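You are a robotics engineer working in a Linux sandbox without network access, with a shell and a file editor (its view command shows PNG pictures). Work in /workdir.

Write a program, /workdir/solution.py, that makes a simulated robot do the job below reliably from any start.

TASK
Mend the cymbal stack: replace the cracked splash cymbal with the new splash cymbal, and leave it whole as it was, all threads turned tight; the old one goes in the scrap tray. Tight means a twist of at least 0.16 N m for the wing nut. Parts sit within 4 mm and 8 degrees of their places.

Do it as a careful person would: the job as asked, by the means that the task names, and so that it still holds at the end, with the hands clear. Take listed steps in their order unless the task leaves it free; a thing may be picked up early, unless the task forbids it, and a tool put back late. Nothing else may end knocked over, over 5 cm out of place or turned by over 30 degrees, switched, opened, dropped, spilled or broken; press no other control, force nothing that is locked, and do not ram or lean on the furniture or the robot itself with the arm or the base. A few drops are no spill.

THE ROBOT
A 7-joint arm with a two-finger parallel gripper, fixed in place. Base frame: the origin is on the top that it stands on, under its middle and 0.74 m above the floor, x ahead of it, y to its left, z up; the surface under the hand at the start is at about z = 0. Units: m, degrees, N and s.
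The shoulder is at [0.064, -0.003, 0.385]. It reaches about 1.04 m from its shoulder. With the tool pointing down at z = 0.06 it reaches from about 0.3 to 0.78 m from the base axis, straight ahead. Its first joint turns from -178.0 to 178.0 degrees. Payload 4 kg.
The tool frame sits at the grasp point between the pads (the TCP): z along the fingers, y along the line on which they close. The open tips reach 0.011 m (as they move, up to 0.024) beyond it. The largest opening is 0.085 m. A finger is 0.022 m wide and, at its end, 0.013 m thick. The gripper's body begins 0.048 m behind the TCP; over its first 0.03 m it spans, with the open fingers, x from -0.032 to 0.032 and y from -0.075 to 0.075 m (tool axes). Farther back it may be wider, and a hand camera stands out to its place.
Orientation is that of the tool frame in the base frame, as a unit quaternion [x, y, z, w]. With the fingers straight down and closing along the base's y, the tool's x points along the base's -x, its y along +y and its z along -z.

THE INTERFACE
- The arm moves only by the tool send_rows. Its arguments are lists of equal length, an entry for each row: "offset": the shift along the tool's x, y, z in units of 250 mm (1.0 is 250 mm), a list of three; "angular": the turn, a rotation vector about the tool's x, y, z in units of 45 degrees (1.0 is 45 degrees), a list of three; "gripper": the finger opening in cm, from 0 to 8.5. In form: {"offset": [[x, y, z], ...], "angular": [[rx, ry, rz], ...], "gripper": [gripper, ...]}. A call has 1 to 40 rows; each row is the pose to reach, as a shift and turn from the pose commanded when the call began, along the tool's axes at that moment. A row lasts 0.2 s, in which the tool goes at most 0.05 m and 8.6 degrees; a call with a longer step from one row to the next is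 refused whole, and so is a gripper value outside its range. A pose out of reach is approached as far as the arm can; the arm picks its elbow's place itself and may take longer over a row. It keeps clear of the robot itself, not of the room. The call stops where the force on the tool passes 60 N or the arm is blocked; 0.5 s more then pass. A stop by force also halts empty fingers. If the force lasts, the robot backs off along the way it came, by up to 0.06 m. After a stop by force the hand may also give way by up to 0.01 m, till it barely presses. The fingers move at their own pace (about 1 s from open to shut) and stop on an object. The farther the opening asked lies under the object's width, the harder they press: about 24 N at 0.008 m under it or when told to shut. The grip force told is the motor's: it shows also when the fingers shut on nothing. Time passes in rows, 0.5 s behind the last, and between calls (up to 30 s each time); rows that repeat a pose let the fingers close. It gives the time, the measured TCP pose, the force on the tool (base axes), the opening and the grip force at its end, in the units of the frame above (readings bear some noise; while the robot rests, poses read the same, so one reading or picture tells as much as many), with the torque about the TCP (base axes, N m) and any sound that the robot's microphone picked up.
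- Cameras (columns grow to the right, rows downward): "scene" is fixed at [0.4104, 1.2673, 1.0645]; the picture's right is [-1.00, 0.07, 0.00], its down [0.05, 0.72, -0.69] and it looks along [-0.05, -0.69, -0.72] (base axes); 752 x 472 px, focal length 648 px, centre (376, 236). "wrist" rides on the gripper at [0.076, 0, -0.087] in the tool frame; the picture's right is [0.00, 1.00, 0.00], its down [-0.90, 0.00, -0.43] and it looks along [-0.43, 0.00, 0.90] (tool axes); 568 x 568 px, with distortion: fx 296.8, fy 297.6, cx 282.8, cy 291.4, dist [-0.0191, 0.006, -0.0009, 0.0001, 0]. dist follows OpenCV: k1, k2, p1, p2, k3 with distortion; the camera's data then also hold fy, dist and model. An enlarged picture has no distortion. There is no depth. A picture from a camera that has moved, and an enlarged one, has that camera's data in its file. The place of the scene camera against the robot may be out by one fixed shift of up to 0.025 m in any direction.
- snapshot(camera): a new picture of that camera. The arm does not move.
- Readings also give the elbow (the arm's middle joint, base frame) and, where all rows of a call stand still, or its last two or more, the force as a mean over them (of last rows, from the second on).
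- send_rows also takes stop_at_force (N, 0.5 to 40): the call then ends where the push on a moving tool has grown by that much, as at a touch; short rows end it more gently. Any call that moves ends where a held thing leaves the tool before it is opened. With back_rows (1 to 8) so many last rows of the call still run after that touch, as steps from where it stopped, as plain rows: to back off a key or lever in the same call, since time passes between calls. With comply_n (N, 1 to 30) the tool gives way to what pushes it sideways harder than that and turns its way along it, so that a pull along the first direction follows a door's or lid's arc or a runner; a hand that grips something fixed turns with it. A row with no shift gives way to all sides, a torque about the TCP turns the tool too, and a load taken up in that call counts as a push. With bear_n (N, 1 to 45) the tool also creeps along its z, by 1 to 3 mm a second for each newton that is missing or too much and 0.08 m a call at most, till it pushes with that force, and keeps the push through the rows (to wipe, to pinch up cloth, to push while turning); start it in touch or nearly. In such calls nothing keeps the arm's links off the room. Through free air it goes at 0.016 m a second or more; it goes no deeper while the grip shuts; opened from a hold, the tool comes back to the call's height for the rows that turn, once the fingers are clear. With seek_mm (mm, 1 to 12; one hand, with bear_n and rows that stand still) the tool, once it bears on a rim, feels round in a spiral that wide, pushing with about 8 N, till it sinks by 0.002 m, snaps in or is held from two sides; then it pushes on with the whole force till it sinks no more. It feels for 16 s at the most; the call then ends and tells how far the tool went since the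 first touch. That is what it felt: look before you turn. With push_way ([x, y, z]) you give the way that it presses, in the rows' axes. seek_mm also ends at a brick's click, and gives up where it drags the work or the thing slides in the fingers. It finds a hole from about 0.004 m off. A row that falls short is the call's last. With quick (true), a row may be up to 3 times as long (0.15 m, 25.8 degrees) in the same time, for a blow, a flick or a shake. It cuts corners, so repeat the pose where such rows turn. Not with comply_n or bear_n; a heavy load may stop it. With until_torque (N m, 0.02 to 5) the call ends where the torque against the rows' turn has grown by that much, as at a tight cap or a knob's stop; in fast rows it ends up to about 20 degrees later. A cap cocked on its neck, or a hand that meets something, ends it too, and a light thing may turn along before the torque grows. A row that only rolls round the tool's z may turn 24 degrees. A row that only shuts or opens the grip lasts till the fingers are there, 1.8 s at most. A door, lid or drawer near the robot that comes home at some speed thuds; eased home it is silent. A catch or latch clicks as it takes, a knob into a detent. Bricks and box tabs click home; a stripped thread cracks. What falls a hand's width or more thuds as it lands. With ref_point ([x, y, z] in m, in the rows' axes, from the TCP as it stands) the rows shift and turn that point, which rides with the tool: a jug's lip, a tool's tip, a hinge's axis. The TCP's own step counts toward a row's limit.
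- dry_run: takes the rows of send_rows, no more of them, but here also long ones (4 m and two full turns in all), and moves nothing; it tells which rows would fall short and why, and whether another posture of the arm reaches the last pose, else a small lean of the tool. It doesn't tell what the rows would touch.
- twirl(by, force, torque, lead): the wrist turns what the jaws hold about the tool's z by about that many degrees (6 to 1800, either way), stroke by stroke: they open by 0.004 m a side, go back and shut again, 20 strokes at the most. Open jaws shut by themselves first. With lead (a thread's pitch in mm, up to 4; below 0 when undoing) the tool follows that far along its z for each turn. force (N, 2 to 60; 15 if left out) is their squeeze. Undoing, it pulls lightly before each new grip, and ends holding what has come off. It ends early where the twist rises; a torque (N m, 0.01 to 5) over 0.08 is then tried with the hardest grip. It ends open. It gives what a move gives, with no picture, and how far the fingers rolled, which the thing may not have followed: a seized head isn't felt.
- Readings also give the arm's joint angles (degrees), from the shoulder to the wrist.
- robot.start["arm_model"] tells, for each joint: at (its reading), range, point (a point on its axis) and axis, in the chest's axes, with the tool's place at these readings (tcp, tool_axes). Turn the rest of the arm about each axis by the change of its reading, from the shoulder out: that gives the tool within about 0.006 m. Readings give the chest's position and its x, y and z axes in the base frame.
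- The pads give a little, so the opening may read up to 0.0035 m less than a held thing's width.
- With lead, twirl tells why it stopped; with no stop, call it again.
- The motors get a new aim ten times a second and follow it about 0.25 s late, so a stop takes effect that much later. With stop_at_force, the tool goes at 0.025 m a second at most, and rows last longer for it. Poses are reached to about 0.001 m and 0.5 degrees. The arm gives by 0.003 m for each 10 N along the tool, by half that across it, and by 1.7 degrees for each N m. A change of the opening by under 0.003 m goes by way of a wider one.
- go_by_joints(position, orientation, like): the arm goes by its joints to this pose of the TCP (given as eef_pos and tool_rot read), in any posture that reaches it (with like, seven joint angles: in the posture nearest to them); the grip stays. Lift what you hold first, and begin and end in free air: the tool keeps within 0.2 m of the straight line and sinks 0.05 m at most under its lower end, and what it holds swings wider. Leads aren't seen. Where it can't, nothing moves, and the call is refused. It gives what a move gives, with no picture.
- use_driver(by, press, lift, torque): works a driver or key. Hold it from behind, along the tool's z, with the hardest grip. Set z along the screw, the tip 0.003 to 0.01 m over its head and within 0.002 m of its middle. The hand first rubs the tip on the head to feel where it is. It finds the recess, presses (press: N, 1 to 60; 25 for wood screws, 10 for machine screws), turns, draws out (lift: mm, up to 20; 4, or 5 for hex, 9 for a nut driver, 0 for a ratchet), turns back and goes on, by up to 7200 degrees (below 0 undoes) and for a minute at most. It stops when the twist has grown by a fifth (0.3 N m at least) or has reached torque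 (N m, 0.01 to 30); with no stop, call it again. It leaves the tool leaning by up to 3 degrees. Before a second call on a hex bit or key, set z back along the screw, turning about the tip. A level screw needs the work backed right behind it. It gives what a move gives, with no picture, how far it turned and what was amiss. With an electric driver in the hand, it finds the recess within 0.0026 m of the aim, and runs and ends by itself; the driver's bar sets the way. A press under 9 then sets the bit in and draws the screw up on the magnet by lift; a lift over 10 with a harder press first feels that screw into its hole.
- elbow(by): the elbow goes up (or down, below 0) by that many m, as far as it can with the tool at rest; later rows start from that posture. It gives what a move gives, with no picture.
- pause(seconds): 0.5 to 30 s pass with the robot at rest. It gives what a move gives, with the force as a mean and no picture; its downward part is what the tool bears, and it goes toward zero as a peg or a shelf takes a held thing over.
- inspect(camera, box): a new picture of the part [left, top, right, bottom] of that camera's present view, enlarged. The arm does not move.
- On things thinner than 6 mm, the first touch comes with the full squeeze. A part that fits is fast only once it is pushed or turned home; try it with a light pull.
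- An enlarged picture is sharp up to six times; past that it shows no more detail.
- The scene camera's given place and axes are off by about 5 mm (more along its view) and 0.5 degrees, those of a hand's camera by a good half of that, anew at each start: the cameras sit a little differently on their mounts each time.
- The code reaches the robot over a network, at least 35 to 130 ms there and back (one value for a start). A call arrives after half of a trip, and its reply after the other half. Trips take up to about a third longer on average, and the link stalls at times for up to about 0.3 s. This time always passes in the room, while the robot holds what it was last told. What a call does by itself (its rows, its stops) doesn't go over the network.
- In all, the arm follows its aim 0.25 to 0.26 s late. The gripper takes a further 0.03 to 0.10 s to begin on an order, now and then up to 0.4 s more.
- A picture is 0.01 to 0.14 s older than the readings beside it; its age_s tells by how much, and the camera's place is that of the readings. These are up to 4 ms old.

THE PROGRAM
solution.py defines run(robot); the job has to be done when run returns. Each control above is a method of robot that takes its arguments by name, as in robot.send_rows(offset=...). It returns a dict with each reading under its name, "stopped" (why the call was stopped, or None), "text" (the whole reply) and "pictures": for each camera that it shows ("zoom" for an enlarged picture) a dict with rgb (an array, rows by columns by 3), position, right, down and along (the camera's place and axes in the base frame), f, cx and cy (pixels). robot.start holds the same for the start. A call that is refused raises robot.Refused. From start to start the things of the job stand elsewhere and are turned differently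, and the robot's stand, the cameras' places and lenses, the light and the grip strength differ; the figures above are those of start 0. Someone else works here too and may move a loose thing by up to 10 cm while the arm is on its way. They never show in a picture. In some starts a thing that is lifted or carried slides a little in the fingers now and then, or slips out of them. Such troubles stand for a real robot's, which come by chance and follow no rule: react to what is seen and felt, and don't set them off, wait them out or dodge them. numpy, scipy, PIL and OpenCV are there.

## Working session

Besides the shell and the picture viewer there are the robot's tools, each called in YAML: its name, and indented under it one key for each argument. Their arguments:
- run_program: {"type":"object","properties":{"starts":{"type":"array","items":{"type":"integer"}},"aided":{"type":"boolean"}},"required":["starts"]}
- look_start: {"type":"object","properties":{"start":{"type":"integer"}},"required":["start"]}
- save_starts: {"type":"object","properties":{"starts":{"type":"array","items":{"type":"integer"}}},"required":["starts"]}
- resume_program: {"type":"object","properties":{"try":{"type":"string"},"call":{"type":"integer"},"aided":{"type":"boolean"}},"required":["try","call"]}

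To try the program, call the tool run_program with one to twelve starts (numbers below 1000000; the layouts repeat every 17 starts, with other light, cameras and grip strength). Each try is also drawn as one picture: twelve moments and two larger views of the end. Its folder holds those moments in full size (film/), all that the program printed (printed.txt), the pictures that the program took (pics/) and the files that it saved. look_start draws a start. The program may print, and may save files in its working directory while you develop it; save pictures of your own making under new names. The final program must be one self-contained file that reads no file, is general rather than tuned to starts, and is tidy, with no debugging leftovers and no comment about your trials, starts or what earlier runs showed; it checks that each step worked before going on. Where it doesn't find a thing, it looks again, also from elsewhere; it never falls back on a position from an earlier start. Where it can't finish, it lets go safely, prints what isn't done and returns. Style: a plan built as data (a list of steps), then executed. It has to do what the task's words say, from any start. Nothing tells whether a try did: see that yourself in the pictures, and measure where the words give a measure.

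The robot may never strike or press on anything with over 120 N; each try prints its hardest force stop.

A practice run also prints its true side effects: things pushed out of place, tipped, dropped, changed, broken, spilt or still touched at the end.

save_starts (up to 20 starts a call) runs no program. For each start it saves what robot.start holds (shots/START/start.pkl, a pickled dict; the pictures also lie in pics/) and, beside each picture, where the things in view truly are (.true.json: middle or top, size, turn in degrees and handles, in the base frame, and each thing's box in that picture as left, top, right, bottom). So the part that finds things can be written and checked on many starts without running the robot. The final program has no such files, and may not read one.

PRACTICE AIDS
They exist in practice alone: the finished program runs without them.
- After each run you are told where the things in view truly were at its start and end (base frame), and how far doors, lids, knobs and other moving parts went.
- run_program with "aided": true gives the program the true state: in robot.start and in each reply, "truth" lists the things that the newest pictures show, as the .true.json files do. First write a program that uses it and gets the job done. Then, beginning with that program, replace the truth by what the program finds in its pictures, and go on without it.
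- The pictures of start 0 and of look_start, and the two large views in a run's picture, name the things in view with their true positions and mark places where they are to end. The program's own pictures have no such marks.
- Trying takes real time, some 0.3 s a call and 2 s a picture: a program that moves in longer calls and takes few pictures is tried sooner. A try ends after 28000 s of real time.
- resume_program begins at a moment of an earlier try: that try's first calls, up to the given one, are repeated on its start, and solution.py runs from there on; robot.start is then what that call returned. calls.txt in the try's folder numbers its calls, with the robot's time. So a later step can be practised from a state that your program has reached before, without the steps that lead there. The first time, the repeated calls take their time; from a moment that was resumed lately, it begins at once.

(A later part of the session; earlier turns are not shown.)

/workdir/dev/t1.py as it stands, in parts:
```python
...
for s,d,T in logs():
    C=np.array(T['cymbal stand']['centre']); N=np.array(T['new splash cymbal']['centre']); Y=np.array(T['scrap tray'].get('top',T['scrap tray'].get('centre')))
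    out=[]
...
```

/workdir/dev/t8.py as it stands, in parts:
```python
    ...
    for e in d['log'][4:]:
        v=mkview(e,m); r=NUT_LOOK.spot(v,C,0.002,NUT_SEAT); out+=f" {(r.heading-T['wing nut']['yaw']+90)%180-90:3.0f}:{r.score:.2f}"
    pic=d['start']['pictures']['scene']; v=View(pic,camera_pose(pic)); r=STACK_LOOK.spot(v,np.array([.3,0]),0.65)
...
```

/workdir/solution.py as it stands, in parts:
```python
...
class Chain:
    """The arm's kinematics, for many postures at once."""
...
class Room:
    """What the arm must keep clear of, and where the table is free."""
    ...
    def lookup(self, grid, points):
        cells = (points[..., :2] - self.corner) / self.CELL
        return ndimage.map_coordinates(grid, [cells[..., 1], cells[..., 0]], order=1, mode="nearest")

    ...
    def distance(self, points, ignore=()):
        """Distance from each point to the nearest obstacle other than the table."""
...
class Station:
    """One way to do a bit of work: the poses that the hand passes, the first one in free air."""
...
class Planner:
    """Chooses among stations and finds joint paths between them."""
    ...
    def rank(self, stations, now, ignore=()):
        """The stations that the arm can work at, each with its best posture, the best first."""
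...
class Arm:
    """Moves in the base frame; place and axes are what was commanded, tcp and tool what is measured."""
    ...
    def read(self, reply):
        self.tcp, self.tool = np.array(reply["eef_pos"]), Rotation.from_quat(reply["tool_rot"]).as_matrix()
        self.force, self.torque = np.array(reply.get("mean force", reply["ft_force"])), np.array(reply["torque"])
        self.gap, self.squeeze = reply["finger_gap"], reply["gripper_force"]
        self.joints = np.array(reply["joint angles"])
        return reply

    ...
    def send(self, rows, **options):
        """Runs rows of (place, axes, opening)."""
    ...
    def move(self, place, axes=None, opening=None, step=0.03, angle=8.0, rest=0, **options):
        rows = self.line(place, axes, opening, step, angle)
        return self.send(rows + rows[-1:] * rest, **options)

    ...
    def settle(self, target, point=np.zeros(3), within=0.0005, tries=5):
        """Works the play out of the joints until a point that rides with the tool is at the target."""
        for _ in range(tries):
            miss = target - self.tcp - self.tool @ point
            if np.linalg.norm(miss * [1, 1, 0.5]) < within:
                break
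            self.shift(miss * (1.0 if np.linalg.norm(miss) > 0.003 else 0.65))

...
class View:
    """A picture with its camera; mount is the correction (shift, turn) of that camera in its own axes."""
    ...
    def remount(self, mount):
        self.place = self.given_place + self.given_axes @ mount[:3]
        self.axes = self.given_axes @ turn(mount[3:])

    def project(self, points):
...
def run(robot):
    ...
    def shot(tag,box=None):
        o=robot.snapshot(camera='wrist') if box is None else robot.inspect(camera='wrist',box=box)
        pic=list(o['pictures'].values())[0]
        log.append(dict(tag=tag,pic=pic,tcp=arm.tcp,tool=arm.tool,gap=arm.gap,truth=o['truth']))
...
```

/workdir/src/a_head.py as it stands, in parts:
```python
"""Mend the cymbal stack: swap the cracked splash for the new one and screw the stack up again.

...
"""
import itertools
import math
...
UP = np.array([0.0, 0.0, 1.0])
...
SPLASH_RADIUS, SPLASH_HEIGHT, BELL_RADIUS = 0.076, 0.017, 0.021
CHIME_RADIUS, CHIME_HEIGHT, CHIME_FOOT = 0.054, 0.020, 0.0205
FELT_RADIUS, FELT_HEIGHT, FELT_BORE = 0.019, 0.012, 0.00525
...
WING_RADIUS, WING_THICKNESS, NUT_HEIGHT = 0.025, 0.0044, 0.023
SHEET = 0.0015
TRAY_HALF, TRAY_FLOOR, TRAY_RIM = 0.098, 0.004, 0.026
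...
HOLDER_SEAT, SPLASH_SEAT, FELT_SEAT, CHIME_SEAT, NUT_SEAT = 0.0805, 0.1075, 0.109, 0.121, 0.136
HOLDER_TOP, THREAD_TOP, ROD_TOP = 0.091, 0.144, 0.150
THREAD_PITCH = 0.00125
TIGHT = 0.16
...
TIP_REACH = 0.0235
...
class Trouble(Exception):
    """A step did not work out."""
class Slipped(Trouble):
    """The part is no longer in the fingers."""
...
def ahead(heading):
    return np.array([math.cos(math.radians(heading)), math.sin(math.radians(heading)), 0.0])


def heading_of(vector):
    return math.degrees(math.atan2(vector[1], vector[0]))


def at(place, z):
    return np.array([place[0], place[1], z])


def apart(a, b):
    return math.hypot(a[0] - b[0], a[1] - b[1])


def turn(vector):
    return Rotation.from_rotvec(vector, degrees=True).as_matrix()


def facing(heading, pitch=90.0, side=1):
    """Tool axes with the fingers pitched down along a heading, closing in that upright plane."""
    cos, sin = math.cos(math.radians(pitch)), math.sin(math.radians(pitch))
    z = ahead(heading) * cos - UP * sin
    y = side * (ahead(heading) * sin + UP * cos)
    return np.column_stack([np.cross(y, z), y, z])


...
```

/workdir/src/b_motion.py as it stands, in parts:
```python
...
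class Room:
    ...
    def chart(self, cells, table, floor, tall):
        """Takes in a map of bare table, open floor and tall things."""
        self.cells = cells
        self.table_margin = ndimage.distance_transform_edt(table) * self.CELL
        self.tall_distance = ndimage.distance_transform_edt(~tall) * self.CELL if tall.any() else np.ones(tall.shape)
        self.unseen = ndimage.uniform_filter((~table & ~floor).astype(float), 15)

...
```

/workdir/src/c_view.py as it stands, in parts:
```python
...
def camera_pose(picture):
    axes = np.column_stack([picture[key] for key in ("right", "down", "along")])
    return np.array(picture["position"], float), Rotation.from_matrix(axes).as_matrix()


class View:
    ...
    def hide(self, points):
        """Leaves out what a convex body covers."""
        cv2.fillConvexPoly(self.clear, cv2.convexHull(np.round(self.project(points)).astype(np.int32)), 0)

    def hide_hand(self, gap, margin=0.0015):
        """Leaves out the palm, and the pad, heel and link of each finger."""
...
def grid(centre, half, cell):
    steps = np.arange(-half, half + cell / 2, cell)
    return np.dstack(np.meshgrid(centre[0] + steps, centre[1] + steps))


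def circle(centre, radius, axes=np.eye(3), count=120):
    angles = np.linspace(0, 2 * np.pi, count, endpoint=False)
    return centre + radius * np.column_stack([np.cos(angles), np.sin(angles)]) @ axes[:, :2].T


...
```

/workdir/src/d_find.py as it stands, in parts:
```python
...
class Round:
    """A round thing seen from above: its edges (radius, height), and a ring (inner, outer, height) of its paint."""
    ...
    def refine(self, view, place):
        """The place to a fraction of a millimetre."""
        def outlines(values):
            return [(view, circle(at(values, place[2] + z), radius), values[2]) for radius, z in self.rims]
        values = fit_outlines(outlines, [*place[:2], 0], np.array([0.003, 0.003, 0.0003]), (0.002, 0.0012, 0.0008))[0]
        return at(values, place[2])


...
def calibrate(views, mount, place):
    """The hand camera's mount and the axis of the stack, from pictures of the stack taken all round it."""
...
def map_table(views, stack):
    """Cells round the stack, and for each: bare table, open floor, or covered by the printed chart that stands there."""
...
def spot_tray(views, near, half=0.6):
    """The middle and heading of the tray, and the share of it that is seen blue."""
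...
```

```bash
cd /workdir && cat > src/e_parts.py <<'EOF'
class Eye:
    """The robot's cameras."""

    def __init__(self, robot, arm):
        self.robot, self.arm = robot, arm
        picture = robot.start["pictures"]["wrist"]
        place, axes = camera_pose(picture)
        self.mount = arm.tool.T @ (place - arm.tcp), arm.tool.T @ axes
        self.whole = self.view(picture)

    def view(self, picture):
        view = View(picture, self.mount, self.arm.tcp, self.arm.tool)
        view.hide_hand(self.arm.gap)
        return view

    def room(self):
        picture = self.robot.snapshot(camera="scene")["pictures"]["scene"]
        return View(picture, camera_pose(picture))

    def look(self, point=None, radius=None):
        """A picture from the hand: the whole view, or an enlarged one of what lies round a point."""
        if point is None:
            return self.view(self.arm.read(self.robot.snapshot(camera="wrist"))["pictures"]["wrist"])
        self.whole.tcp, self.whole.tool = self.arm.tcp, self.arm.tool
        self.whole.remount(self.mount)
        size, middle = min(self.whole.clear.shape), self.whole.project(point)
        reach = np.abs(self.whole.project(circle(point, radius, self.whole.axes)) - middle).max()
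        side = int(np.clip(2 * reach, size / 6, size))
        left, top = np.clip(middle - side / 2, 0, size - side).astype(int).tolist()
        reply = self.robot.inspect(camera="wrist", box=[left, top, left + side, top + side])
        return self.view(self.arm.read(reply)["pictures"]["zoom"])


# ----------------------------------------------------------------------------------------------
# The parts

@dataclass(frozen=True)
class Part:
    """A part with a bore; its place is the middle of the bore's lower end."""
    name: str
    look: Round
    radius: float
    top: float
    seat: float


@dataclass(frozen=True)
class Knob(Part):
    """A part that is gripped from above, with the TCP so far over its place."""
    over: float
    opened: float
    shut: float
    width: float

    def spheres(self, hold):
        return np.array([[*(hold.bore + hold.axes[:, 2] * 0.012), self.radius]])


@dataclass(frozen=True)
class Dish(Part):
    """A cymbal: the height of its rim over its place, the pitch of pads that lie flat on its brim,
    how far past its middle it rocks, and how far the rim stays ahead of the TCP in a pinch."""
    rim: float
    brim: float
    pivot: float
    lead: float
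    width: float = 0.002

    def rocked(self, place, heading, tilt):
        """The near point of the rim when that is lifted till the cymbal tilts so much."""
        arm = complex(self.radius + self.pivot, self.rim) * np.exp(1j * math.radians(tilt))
        return place + ahead(heading) * (self.pivot - arm.real) + UP * arm.imag

    def spheres(self, hold):
        rim = circle(hold.bore + self.rim * hold.axes[:, 2], self.radius - 0.003, hold.axes, 20)
        brim = circle(hold.bore + self.rim * 0.6 * hold.axes[:, 2], self.radius * 0.6, hold.axes, 10)
        return np.vstack([np.c_[rim, [0.005] * 20], np.c_[brim, [0.008] * 10], [*hold.bore, 0.02]])


NUT = Knob("wing nut", NUT_LOOK, WING_RADIUS, NUT_HEIGHT, NUT_SEAT, over=0.027, opened=0.036, shut=0.0, width=0.022)
FELT = Knob("middle felt", FELT_LOOK, FELT_RADIUS, FELT_HEIGHT, FELT_SEAT, over=0.025, opened=0.052, shut=0.03, width=0.037)
CHIME = Dish("chime", CHIME_LOOK, CHIME_RADIUS, CHIME_HEIGHT, CHIME_SEAT, rim=0.0193, brim=16.0, pivot=CHIME_FOOT, lead=0.005)
OLD = Dish("cracked splash", OLD_LOOK, SPLASH_RADIUS, SHEET, SPLASH_SEAT, rim=-0.01475, brim=-9.6, pivot=0.018, lead=-0.005)
NEW = dataclasses.replace(OLD, name="new splash", look=NEW_LOOK)


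@dataclass
class Hold:
    """A part in the fingers: its bore and its axes in tool axes, and which way up the hand is."""
    part: Part
    bore: np.ndarray
    axes: np.ndarray
    side: int = 1


@dataclass(frozen=True)
class Pinch:
    """The hand at the rim of a cymbal that stands at a place."""
    dish: Dish
    place: np.ndarray
    heading: float
    pitch: float
    side: int
    lead: float

    @property
    def axes(self):
        return facing(self.heading, self.pitch, self.side)

    @property
    def tilt(self):
        """The cymbal's tilt when its brim lies flat between the pads."""
        return self.pitch - self.dish.brim

    def row(self, tilt, opening, slack=0.0, back=0.0, up=0.0):
        """The row that has the lower pad at the rim, or by slack under it, as far as the table allows."""
        _, across, forward = (self.axes * [1, self.side, 1]).T
        place = (self.dish.rocked(self.place, self.heading, tilt) - self.lead * forward
                 + (max(opening - SHEET, 0) / 2 - slack) * across - back * ahead(self.heading))
        lowest = TIP_REACH * -forward[2] + (opening / 2 + 0.011) * across[2] + 0.0008
        return at(place, max(place[2], lowest) + up), self.axes, opening

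    def poses(self):
        rows = [self.row(0, 0.022, back=0.055, up=0.065), self.row(0, 0.022, back=0.045), self.row(0, 0.022),
                self.row(self.tilt, 0.0, up=0.07)]
        return [row[:2] for row in rows]

    def hold(self):
        tcp = self.row(self.tilt, 0.0)[0]
        axes = turn(np.cross(UP, ahead(self.heading)) * self.tilt)
        pivot = self.dish.pivot * ahead(self.heading)
        return Hold(self.dish, self.axes.T @ (self.place + pivot - axes @ pivot - tcp), self.axes.T @ axes, self.side)


def spiral(step, rings):
    """Level offsets on a honeycomb, from the middle outward."""
    spots = [step * (i * ahead(0) + j * ahead(60)) for i, j in itertools.product(range(-rings, rings + 1), repeat=2)
             if abs(i + j) <= rings]
    return sorted(spots, key=lambda spot: (round(np.linalg.norm(spot) / step, 1), heading_of(spot)))


EOF
sed -i 's/^import itertools/import dataclasses\nimport itertools/' src/a_head.py
cat > src/f_job.py <<'EOF'
# ----------------------------------------------------------------------------------------------
# The job

class Job:
    """The steps of the job, with what is known of where each part is."""

    def __init__(self, robot):
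        self.robot = robot
        self.room = Room()
        self.planner = Planner(Chain(robot.start), self.room)
        self.arm = Arm(robot, self.planner)
        self.eye = Eye(robot, self.arm)
        self.where = {NUT: "rod", CHIME: "rod", FELT: "rod", OLD: "rod", NEW: "holder"}
        self.places = {}
        self.rod = self.hold = None
        self.wings = self.stroke = self.wound = 0.0

    # Looking

    def look_down(self, place, height, radius=None, headings=range(0, 360, 30)):
        """A picture from so high above a place, with the fingers out of the way."""
        def station(heading):
            axes = facing(heading)
            return Station([(place + height * UP + 0.12 * height * axes[:, 0] - axes @ self.eye.mount[0], axes)], heading)
        self.arm.go([station(heading) for heading in headings])
        return self.eye.look() if radius is None else self.eye.look(place, radius)

    def note(self, part, place):
        self.places[part] = place
        self.room.note(part.name, place, part.radius, max(place[2] + part.top, HOLDER_TOP * (self.where[part] == "holder")))

    def note_tray(self, sighting):
        if sighting.score < 0.45:
            raise Trouble("the scrap tray is not to be seen")
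        self.room.tray = sighting.place[:2], sighting.heading

    def lookouts(self):
        """Places over which the stack may be in view, the most likely first."""
        start, scene = at(self.arm.tcp, 0.0), self.eye.room()
        guesses = sorted((STACK_LOOK.spot(view, start, 0.45) for view in (self.eye.whole, scene)), key=lambda guess: -guess.score)
        tray = spot_tray([scene], start)
        middle = (start + tray.place) / 2 if tray.score > 0.3 else start
        places = [guess.place for guess in guesses if guess.score > 0.3] + [middle]
        places += [turn(UP * angle) @ middle for angle in (15, -15, 30, -30)]
        return [place * np.clip(np.linalg.norm(place), 0.42, 0.6) / np.linalg.norm(place) for place in places]

    def survey(self):
        lookouts = self.lookouts()
        self.arm.move(at(self.arm.tcp, max(self.arm.tcp[2], 0.43)), opening=0.085)
        for place in lookouts:
            first = self.look_down(place, 0.53, headings=[heading_of(place), heading_of(place) + 180])
            stack = STACK_LOOK.spot(first, place, 0.35)
            if stack.score > 0.6:
                break
        else:
            raise Trouble("the cymbal stack is not to be seen")
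        self.rod = stack.place
        self.room.note("stack", self.rod, SPLASH_RADIUS + 0.002, NUT_SEAT + NUT_HEIGHT)
        heading = heading_of(first.tool[:, 1])
        views = [first] if apart(place, self.rod) < 0.06 else [first, self.look_down(self.rod, 0.53, headings=[heading])]
        views.append(self.look_down(self.rod, 0.53, headings=[heading + 180]))
        for view in views:
            view.hide(np.vstack([circle(at(self.rod, z), SPLASH_RADIUS + 0.006, count=24) for z in (0.085, 0.115)]))
        self.room.chart(*map_table(views, self.rod))
        self.note_tray(spot_tray(views, self.rod))
        new = max((NEW_LOOK.spot(view, self.rod, 0.45, HOLDER_SEAT, [(self.rod, 0.1)]) for view in views), key=lambda new: new.score)
        if new.score < 0.6:
            raise Trouble("the new splash is not to be seen")
        self.note(NEW, new.place)

    def measure(self):
        """Finds the rod and the hand camera's true mount from close pictures of the stack."""
        chime, heading = at(self.rod, CHIME_SEAT + CHIME_HEIGHT), heading_of(self.arm.tool[:, 1])
        rounds = []
        for swing, sense in itertools.product((0, 30, -30), (1, -1)):
            shots = [(0, [0.04, 0, 0.13]), (90, [0.05, 0.045, 0.09]), (180, [0.05, -0.045, 0.09]), (180, [0.01, 0, 0.065])]
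            rounds.append(Station([(chime - facing(heading + swing + sense * angle) @ seen, facing(heading + swing + sense * angle))
                                   for angle, seen in shots]))
        views = []
        for pose in self.arm.go(rounds).poses:
            self.arm.move(*pose, rest=1)
            views.append(self.eye.look(chime - 0.02 * UP, 0.075))
        self.eye.mount, rod, agreement = calibrate(views, self.eye.mount, self.rod)
        if agreement < 0.45:
            raise Trouble("the pictures of the stack do not agree")
        self.rod = rod
        self.wings = self.find_wings(views)

    def find_wings(self, views):
        sightings = [NUT_LOOK.spot(view, self.rod, 0.002, NUT_SEAT) for view in views]
        mean = sum(sighting.score ** 2 * np.exp(2j * math.radians(sighting.heading)) for sighting in sightings)
        return math.degrees(np.angle(mean)) / 2

    def locate(self, part):
        """Looks for a loose part where it was left, then all round."""
        base = HOLDER_SEAT if self.where[part] == "holder" else 0.0
        last = at(self.places[part], base)
        for shift, heading in [(0.0, 0), (0.0, 180)] + [(0.13, heading) for heading in range(0, 360, 90)]:
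            near = last + shift * ahead(heading)
            try:
                view = self.look_down(near, 0.34, 0.125 + part.radius, range(heading - 90, heading + 91, 30) if shift or heading else range(0, 360, 30))
            except Trouble:
                continue
            taken = [(self.rod, 0.06)] + [(place, other.radius) for other, place in self.places.items() if other is not part and place is not None]
            sighting = part.look.spot(view, near, 0.125, base, taken)
            if sighting.score > (0.35 if part is NUT else 0.5):
                self.note(part, part.look.refine(view, sighting.place))
                return sighting
        raise Trouble(f"the {part.name} is not to be seen")

    def confirm(self, part):
        """A last close look before the fingers go down to a loose part."""
        place = self.places[part]
        view = self.eye.look(place + part.top * UP / 2, part.radius + 0.02)
        sighting = part.look.spot(view, place, 0.006, place[2])
        if sighting.score < 0.25:
            raise Trouble(f"the {part.name} is no longer where it was")
        return dataclasses.replace(sighting, place=part.look.refine(view, sighting.place))

    # Holding

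    def took(self, hold):
        self.hold, self.where[hold.part] = hold, "hand"
        self.planner.load = hold.part.spheres(hold)
        self.places.pop(hold.part, None)
        self.room.things.pop(hold.part.name, None)

    def left(self, where):
        self.where[self.hold.part] = where
        self.hold, self.planner.load = None, np.zeros((0, 4))

    def holds(self, part):
        return self.arm.squeeze > 5 and 0.0012 < self.arm.gap and abs(self.arm.gap - part.width) < 0.005

    def shut_on(self, part):
        self.arm.grip(part.shut)
        if not self.holds(part):
            self.arm.grip(0.062)
            self.arm.shift(0.05 * UP)
            raise Trouble(f"the fingers missed the {part.name}")

    def bore(self):
        return self.arm.tcp + self.arm.tool @ self.hold.bore

    def sink(self, height, step, force=3.0):
        """Lowers the held part till its bore is at that height; False where it touched on the way."""
        return self.arm.shift((height - self.bore()[2]) * UP, step=step, stop_at_force=force)

    def lift(self, height):
        self.arm.shift(max(height - self.bore()[2], 0.0) * UP, step=0.01)
        if not self.holds(self.hold.part):
            raise Slipped(f"the {self.hold.part.name} is not in the fingers")

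    # Taking

    def take_knob(self, part):
        if self.where[part] == "rod":
            place, headings = at(self.rod, part.seat), range(0, 360, 30)
        else:
            sighting = self.locate(part)
            place = self.places[part]
            headings = (sighting.heading + 90, sighting.heading - 90) if part is NUT else range(0, 360, 30)
        self.arm.move(self.arm.place, opening=part.opened)
        grip = place + part.over * UP
        stations = [Station([(grip + rise * UP, facing(heading)) for rise in (0.065, 0.0)]) for heading in headings]
        self.arm.go(stations, ignore=(part.name, "stack" if self.where[part] == "rod" else ""))
        if self.where[part] != "rod":
            place = self.confirm(part).place
            grip = place + part.over * UP
        self.arm.move(grip + 0.03 * UP)
        if not self.arm.move(grip, step=0.004, stop_at_force=4):
            self.arm.move(grip + 0.065 * UP)
            raise Trouble(f"the fingers touched something on the way to the {part.name}")
        self.arm.settle(grip)
        self.shut_on(part)
        self.took(Hold(part, self.arm.tool.T @ (place - self.arm.tcp) * [1, 0, 1], self.arm.tool.T))
        self.lift(place[2] + 0.075)

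    def pinches(self, dish, place, pitch, lead, sides=(1, -1)):
        radial = heading_of(place)
        return [Pinch(dish, place, radial + swing, pitch, side, lead) for swing in range(-120, 121, 10) for side in sides]

    def take_dish(self, dish):
        where = self.where[dish]
        if where != "rod":
            self.locate(dish)
        place = at(self.rod, dish.seat) if where == "rod" else self.places[dish]
        pitch = {"rod": max(dish.brim, -3.0), "holder": 3.0, "table": 40.0}[where]
        pinches = self.pinches(dish, place, pitch, 0.009 if where == "table" else dish.lead)
        self.arm.move(self.arm.place, opening=0.022)
        pinch = self.arm.go([Station(pinch.poses(), pinch) for pinch in pinches], ignore=("stack" if where == "rod" else dish.name,)).way
        if where != "rod":
            self.confirm(dish)
        ready = pinch.row(0, 0.022, slack=0.003, back=0.033)
        self.arm.move(*pinch.row(0, 0.022, slack=0.003, back=0.045, up=0.012))
        arrived = self.arm.move(*ready, step=0.004, stop_at_force=4)
        if arrived:
            self.arm.settle(ready[0])
            play = self.arm.place - ready[0]
            arrived = self.arm.move(pinch.row(0, 0.022, slack=0.003)[0] + play, step=0.004, stop_at_force=3)
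        if not arrived:
            self.arm.move(*pinch.row(0, 0.022, back=0.05, up=0.004))
            self.arm.shift(0.06 * UP)
            raise Trouble(f"the fingers touched something on the way to the {dish.name}")
        rows = [pinch.row(tilt, 0.022) for tilt in np.linspace(0, pinch.tilt, int(pinch.tilt / 2.5) + 2)]
        rows += [pinch.row(pinch.tilt, opening) for opening in (0.017, 0.012, 0.012, 0.007, 0.0, 0.0, 0.0)]
        self.arm.send([(place + play, axes, opening) for place, axes, opening in rows])
        if not self.holds(dish):
            self.leave_rim(pinch)
            raise Trouble(f"the fingers missed the {dish.name}")
        self.took(pinch.hold())
        self.lift(0.205 if where == "rod" else place[2] + 0.07)

    # Putting down

    def leave_rim(self, pinch):
        """Lets a pinched cymbal rock down on what it touches, and draws the fingers out."""
        play = self.arm.place - pinch.row(pinch.tilt, 0.0)[0]
        rows = [pinch.row(pinch.tilt, 0.013)] * 2
        rows += [pinch.row(tilt, 0.013) for tilt in np.linspace(pinch.tilt, 0, int(pinch.tilt / 2.5) + 2)]
        opening = 0.013 if pinch.place[2] < 0.01 else 0.022
        rows += [pinch.row(0, opening, slack=0.004, back=back) for back in (0, 0, 0.005, 0.01, 0.015, 0.02, 0.03, 0.045)]
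        self.arm.send([(place + play, axes, opening) for place, axes, opening in rows])
        self.arm.move(pinch.row(0, opening, back=0.055, up=0.065)[0])

    def free_spots(self, radius):
        """Places on the bare table round the stack, each with a cost that grows as it gets cramped or far."""
        cells = grid(self.rod, 0.3, 0.025).reshape(-1, 2)
        spots = np.c_[cells, np.full(len(cells), 0.01)]
        room = np.minimum(self.room.lookup(self.room.table_margin, spots), self.room.distance(spots)) - radius
        cost = (np.maximum(0.07 - room, 0) / 0.03) ** 2 + (np.linalg.norm(cells - self.rod[:2], axis=1) / 0.25) ** 2
        return [(at(cells[i], 0.0), cost[i]) for i in np.argsort(cost)[:70] if room[i] > 0.012]

    def chime_stations(self, sides):
        return [Station(pinch.poses()[::-1], pinch, cost) for spot, cost in self.free_spots(CHIME_RADIUS)
                for pinch in self.pinches(CHIME, spot, 40.0, CHIME.lead, sides)[2::2]]

    def reserve(self):
        """Keeps the best place on the table, and the way to it, free for the chime."""
        for station in self.planner.rank(self.chime_stations((1,)), self.arm.joints)[:1]:
            self.room.note("reserved", station.way.place - 0.04 * ahead(station.way.heading), 0.1, 0.02)

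    def park(self):
        part = self.hold.part
        if part is CHIME:
            self.room.things.pop("reserved", None)
            stations = self.chime_stations((self.hold.side,))
        else:
            stations = [Station([(spot + (part.over + rise) * UP, facing(heading)) for rise in (0.06, 0.0)], cost=cost)
                        for spot, cost in self.free_spots(part.radius)[:30] for heading in range(0, 360, 45)]
        station = self.arm.go(stations, ignore=(), level=self.level())
        self.sink(0.016, 0.02, 6)
        if self.sink(-0.006, 0.002) or self.bore()[2] > 0.006 + (0.008 if part is CHIME else 0):
            self.lift(0.07)
            raise Trouble(f"the {part.name} did not come down on the table")
        place = station.way.place if part is CHIME else at(self.bore(), 0.0)
        self.left("table")
        if part is CHIME:
            self.leave_rim(station.way)
        else:
            self.arm.grip(part.opened)
            self.arm.shift(0.065 * UP)
        self.note(part, place)

    def level(self):
        """The tool direction that has to stay upright while the part is carried."""
        return self.hold.axes[:, 2] if self.hold.part is CHIME else None

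    def scrap(self):
        centre, hold = at(self.room.tray[0], TRAY_FLOOR), self.hold
        stations = []
        for heading in range(0, 360, 10):
            axes = facing(heading, 22.0, hold.side)
            normal = axes @ hold.axes[:, 2]
            downhill = ahead(heading) * normal[2] - UP * (normal @ ahead(heading))
            far_edge = axes @ hold.bore + OLD.rim * normal + SPLASH_RADIUS * downhill
            tcp = centre + (SPLASH_RADIUS - 0.003) * ahead(heading) - far_edge
            stations.append(Station([(tcp - 0.1 * downhill + 0.02 * UP, axes), (tcp + 0.012 * UP, axes), (tcp, axes),
                                     (at(tcp - 0.07 * ahead(heading), 0.08), axes)], heading))
        station = self.arm.go(stations, ignore=("tray",))
        self.arm.move(*station.poses[1], step=0.015, stop_at_force=4)
        self.arm.move(station.poses[2][0] - 0.006 * UP, step=0.002, stop_at_force=2)
        self.left("tray")
        back, touch = -ahead(station.way), self.arm.place
        self.arm.grip(0.016)
        for place in (touch + 0.012 * back - 0.012 * UP, at(touch + 0.03 * back, 0.062), at(touch + 0.06 * back, 0.062)):
            self.arm.move(place, step=0.004, stop_at_force=5)
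        self.arm.move(at(touch + 0.09 * back, 0.15))

    def thread(self):
        """Lowers the held part over the rod, feeling round for its bore."""
        part = self.hold.part
        depth = ROD_TOP - (0.004 if part is NUT else 0.009)
        for offset in spiral(0.002 if isinstance(part, Dish) else 0.0016, 2):
            self.arm.settle(at(self.rod + offset, ROD_TOP + 0.004), self.hold.bore)
            if self.sink(depth, 0.001) or (part is NUT and self.bore()[2] < depth + 0.001):
                return
            self.lift(ROD_TOP + 0.004)
        self.lift(0.2)
        raise Trouble(f"the {part.name} does not go over the rod")

    def stack(self):
        hold, part = self.hold, self.hold.part
        seat = at(self.rod, part.seat)
        if isinstance(part, Dish):
            stations = [Station(pinch.poses()[::-1], pinch) for pinch in self.pinches(part, seat, max(part.brim, -3.0), part.lead, (hold.side,))]
            for station in stations:
                station.poses[0] = at(self.rod, 0.205) - station.way.axes @ hold.bore, station.way.axes
        else:
            stations = [Station([(at(self.rod, z + part.over), facing(heading)) for z in (0.19, part.seat)]) for heading in range(0, 360, 30)]
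        station = self.arm.go(stations, ignore=("stack",), level=self.level())
        self.thread()
        if not self.sink(part.seat + 0.006, 0.004) or self.sink(part.seat - 0.004, 0.001):
            self.lift(0.205)
            raise Trouble(f"the {part.name} does not seat")
        self.left("rod")
        if isinstance(part, Dish):
            self.leave_rim(station.way)
        else:
            self.arm.grip(part.opened)
            self.arm.move(at(self.rod, 0.22))

    # The nut

    def at_nut(self, height, heading):
        return at(self.rod, height + NUT.over), facing(heading)

    def wind(self, by, angle=23.0, **options):
        """Turns the nut by so many degrees along its thread (above 0 undoes it); False where that was cut short."""
        rows = self.arm.line(self.arm.place + THREAD_PITCH * by / 360 * UP, turn(UP * by) @ self.arm.axes, angle=angle)
        place, heading = self.arm.place, heading_of(self.arm.axes[:, 1])
        done = self.arm.send(rows, **options)
        self.wound += abs(by) if done else abs((heading_of(self.arm.tool[:, 1]) - heading - by / 2 + 180) % 360 - 180 + by / 2)
        if not done:
            self.arm.place, self.arm.axes = at(place, self.arm.place[2]), facing(heading_of(self.arm.tool[:, 1]))
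        return done

    def grip_anew(self, sense):
        """Lets go of the nut, turns back by half a turn and grips it again."""
        self.arm.move(self.arm.place, opening=0.062)
        self.arm.send([(self.arm.place, turn(UP * -sense * 22.5 * k) @ self.arm.axes, 0.062) for k in range(1, 9)])
        self.wound -= 180
        self.shut_on(NUT)

    def nut_is_fast(self):
        """Tries the nut with a light pull."""
        place = self.arm.place
        self.arm.move(place, rest=3)
        rest, fast = self.arm.force[2], False
        for rise in (0.0015, 0.003, 0.0045):
            self.arm.move(place + rise * UP, rest=3)
            fast = self.arm.force[2] - rest < -2.5
            if fast:
                break
        self.arm.move(place)
        return fast

    def unscrew(self):
        stations = []
        for heading, done in itertools.product((self.wings + 90, self.wings - 90), range(0, 101, 20)):
            headings = (heading, heading + 90 - done / 2, heading + 180 - done, heading + 90 - done, heading - done)
            stations.append(Station([self.at_nut(0.19, heading)] + [self.at_nut(NUT_SEAT, h) for h in headings], done, done / 200))
        self.arm.move(self.arm.place, opening=NUT.opened)
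        station = self.arm.go(stations, ignore=("stack",))
        grip = station.poses[1][0]
        self.arm.move(grip + 0.028 * UP)
        if not self.arm.move(grip, step=0.004, stop_at_force=4):
            self.arm.move(*station.poses[0])
            raise Trouble("the fingers touched the nut from above")
        self.arm.settle(grip)
        self.shut_on(NUT)
        self.wound = station.way
        self.wind(50, angle=8.0)
        strokes = round(2 * (THREAD_TOP - NUT_SEAT) / THREAD_PITCH)
        for stroke in range(2 * strokes):
            self.wind(180 - self.wound)
            if stroke >= strokes - 2 and not self.nut_is_fast():
                break
            self.grip_anew(1)
        else:
            raise Trouble("the nut does not come off")
        self.took(Hold(NUT, self.arm.tool.T @ (at(self.rod, self.arm.tcp[2] - NUT.over) - self.arm.tcp) * [1, 0, 1], self.arm.tool.T))
        self.lift(0.19)

    def twist(self, samples=4):
        """The torque about the rod, as a mean."""
        return np.mean([self.arm.read(self.robot.pause(seconds=0.5))["torque"][2] for _ in range(samples)])

    def screw_on(self):
        stations = [Station([self.at_nut(0.19, heading)] + [self.at_nut(NUT_SEAT, heading - angle) for angle in (0, 90, 180)])
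                    for heading in range(0, 360, 15)]
        self.arm.go(stations, ignore=("stack",))
        self.tare = self.twist()
        self.thread()
        self.sink(THREAD_TOP - 0.004, 0.001, 4)
        self.left("rod")
        self.wound = 0.0
        self.arm.settle(at(self.rod, self.arm.tcp[2]))
        for _ in range(6):
            self.wind(self.wound - 180, angle=15.0, bear_n=4)
            self.arm.place = at(self.arm.place, self.arm.tcp[2])
            fast = self.nut_is_fast()
            self.grip_anew(-1)
            if fast:
                return
        raise Trouble("the nut does not take the thread")

    def tighten(self):
        for _ in range(20):
            near = self.arm.tcp[2] - NUT.over < NUT_SEAT + 0.002
            if not self.wind(self.wound - 180, angle=10.0 if near else 23.0, until_torque=0.1) and self.twist(2) - self.tare > 0.05:
                break
            if self.wound > 170:
                self.grip_anew(-1)
        for _ in range(25):
            if self.twist() - self.tare > 1.45 * TIGHT:
                break
            if self.wound > 174:
                self.grip_anew(-1)
            self.wind(-5)
        else:
            raise Trouble("the nut does not get tight")
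        self.arm.grip(0.062)
        self.arm.move(at(self.rod, 0.24))

    # Steps

    def bring(self, part, goal):
        if self.where[part] == goal:
            return
        if self.hold is None:
            if part is NUT and self.where[part] == "rod":
                self.unscrew()
            else:
                (self.take_dish if isinstance(part, Dish) else self.take_knob)(part)
        {"table": self.park, "tray": self.scrap, "rod": self.screw_on if part is NUT else self.stack}[goal]()

    def check(self):
        view = self.look_down(at(self.rod, NUT_SEAT), 0.25, 0.09)
        if STACK_LOOK.spot(view, self.rod, 0.004).score < 0.6:
            raise Trouble("the stack does not look whole")


PLAN = [
    ("find the stack, the new splash and the tray", Job.survey),
    ("measure the stack", Job.measure),
    ("keep a place free for the chime", Job.reserve),
    ("unscrew the wing nut and set it down", Job.bring, NUT, "table"),
    ("take off the chime with the top felt", Job.bring, CHIME, "table"),
    ("take off the middle felt", Job.bring, FELT, "table"),
    ("put the cracked splash in the scrap tray", Job.bring, OLD, "tray"),
    ("put the new splash on the rod", Job.bring, NEW, "rod"),
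    ("put the middle felt back", Job.bring, FELT, "rod"),
    ("put the chime back with the top felt", Job.bring, CHIME, "rod"),
    ("start the wing nut on its thread", Job.bring, NUT, "rod"),
    ("turn the wing nut tight", Job.tighten),
    ("check the stack", Job.check),
]


def run(robot):
    job = Job(robot)
    for number, (title, step, *arguments) in enumerate(PLAN):
        for _ in range(3):
            try:
                step(job, *arguments)
                break
            except Trouble as trouble:
                print(f"{title}: {trouble}")
                if isinstance(trouble, Slipped):
                    return
        else:
            print("Not done: " + "; ".join(entry[0] for entry in PLAN[number:]))
            return
EOF
cat > dev/probe.py <<'EOF'


# ---- development probe ----
import json as _json, sys as _sys, time as _time, traceback as _tb
_run = run
class _Spy:
    def __init__(s, robot):
        s._r = robot; s.start = robot.start; s.Refused = robot.Refused; s.n = 0; s.f = open('trace.txt', 'w'); s.meta = []; s.t = 0; s.truth = {}
    def __getattr__(s, name):
        fn = getattr(s._r, name)
        def call(**kw):
            fr = _sys._getframe(1); who = []; job = None
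            while fr:
                if fr.f_code.co_name not in ('send', 'call', 'run', '<listcomp>', '<genexpr>', 'bring', 'travel') and fr.f_globals is globals(): who.append(fr.f_code.co_name)
                if isinstance(fr.f_locals.get('self'), Job): job = fr.f_locals['self']
                fr = fr.f_back
            who = '>'.join(who[::-1])
            try: o = fn(**kw)
            except s.Refused as e:
                s.f.write(f'REFUSED {who} {name} {e}\n'); s.f.flush(); raise
            s.n += 1; s.t = o['time']
            R = Rotation.from_quat(o['tool_rot']).as_matrix()
            ex = [l[:110] for l in o['text'].split('\n') if l and not l.startswith(('time', 'eef_pos', 'tool_rot', 'ft_force', 'torque', 'finger_gap', 'gripper_force', 'joint angles', 'elbow', 'chest', 'joints allow', 'truth', 'mean force'))]
            F = o.get('mean force', o['ft_force'])
            line = f"{s.n} {o['time']:.0f} {who} {np.round(np.array(o['eef_pos'])*1e3,1).tolist()} h{heading_of(R[:,1]):.0f} F{np.round(F,1).tolist()} T{o['torque'][2]} g{o['finger_gap']*1e3:.1f}/{o['gripper_force']:.0f}"
            if name == 'go_by_joints': line += f" q{np.round(o['joint angles']).astype(int).tolist()} dq{np.abs(np.array(o['joint angles'])-kw['like']).max():.0f}"
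            if o.get('pictures'):
                pic = list(o['pictures'].values())[0]
                tr = o.get('truth') or []
                s.meta.append(dict(n=s.n, who=who, cam=list(o['pictures'])[0], tcp=o['eef_pos'], rot=o['tool_rot'], gap=o['finger_gap'], truth=tr, f=pic['f'], cx=pic['cx'],
                                   mount=[m.tolist() for m in job.eye.mount] if job and hasattr(job, 'eye') else None, rod=None if job is None or getattr(job, 'rod', None) is None else job.rod.tolist(),
                                   hold=None if job is None or getattr(job, 'hold', None) is None else [job.hold.part.name, job.hold.bore.tolist(), job.hold.axes.tolist(), job.hold.side]))
                _json.dump(s.meta, open('meta.json', 'w'))
                line += ' PIC' + str(len(s.meta) - 1) + ' ' + ' '.join(f"{t['name'].split()[-1 if 'spl' not in t['name'] else 0]}{np.round(np.array(t.get('centre',t.get('top')))*1e3).astype(int).tolist()}/{t.get('tilt')}" for t in tr if any(k in t['name'] for k in ('splash', 'felt', 'chime', 'nut')))
            s.f.write(line + ' ' + ' | '.join(ex) + '\n'); s.f.flush()
            return o
        return call
def run(robot):
    spy = _Spy(robot)
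    _spot = Round.spot
    def spot(self, *a, **k):
        r = _spot(self, *a, **k); spy.f.write(f'   spot r{self.rims[0][0]*1e3:.0f} {np.round(r.place*1e3,1).tolist()} {r.score:.2f} {r.heading}\n'); return r
    Round.spot = spot
    _go = Arm.go
    def go(self, *a, **k):
        t = _time.process_time(); r = _go(self, *a, **k); spy.f.write(f'   go cost {r.cost:.1f} of {len(a[0])} cpu {_time.process_time()-t:.1f}\n'); return r
    Arm.go = go
    _init = Trouble.__init__
    def init(self, *a): _init(self, *a); spy.f.write(f'   TROUBLE {a}\n')
    Trouble.__init__ = init
    try: _run(spy)
    except Exception: print(_tb.format_exc()[-900:]); spy.f.write(_tb.format_exc())
    spy.f.close()
EOF
cat > dev/build.sh <<'EOF'
#!/bin/bash
cd /workdir
if [ "$1" = final ]; then cat src/[a-y]_*.py > solution.py; else cat src/[a-y]_*.py dev/probe.py > solution.py; fi
python3 -m pyflakes solution.py 2>/dev/null; python3 -c "import ast;ast.parse(open('solution.py').read())"; wc -l solution.py
EOF
chmod +x dev/build.sh; dev/build.sh
```

```text
1382 solution.py
```

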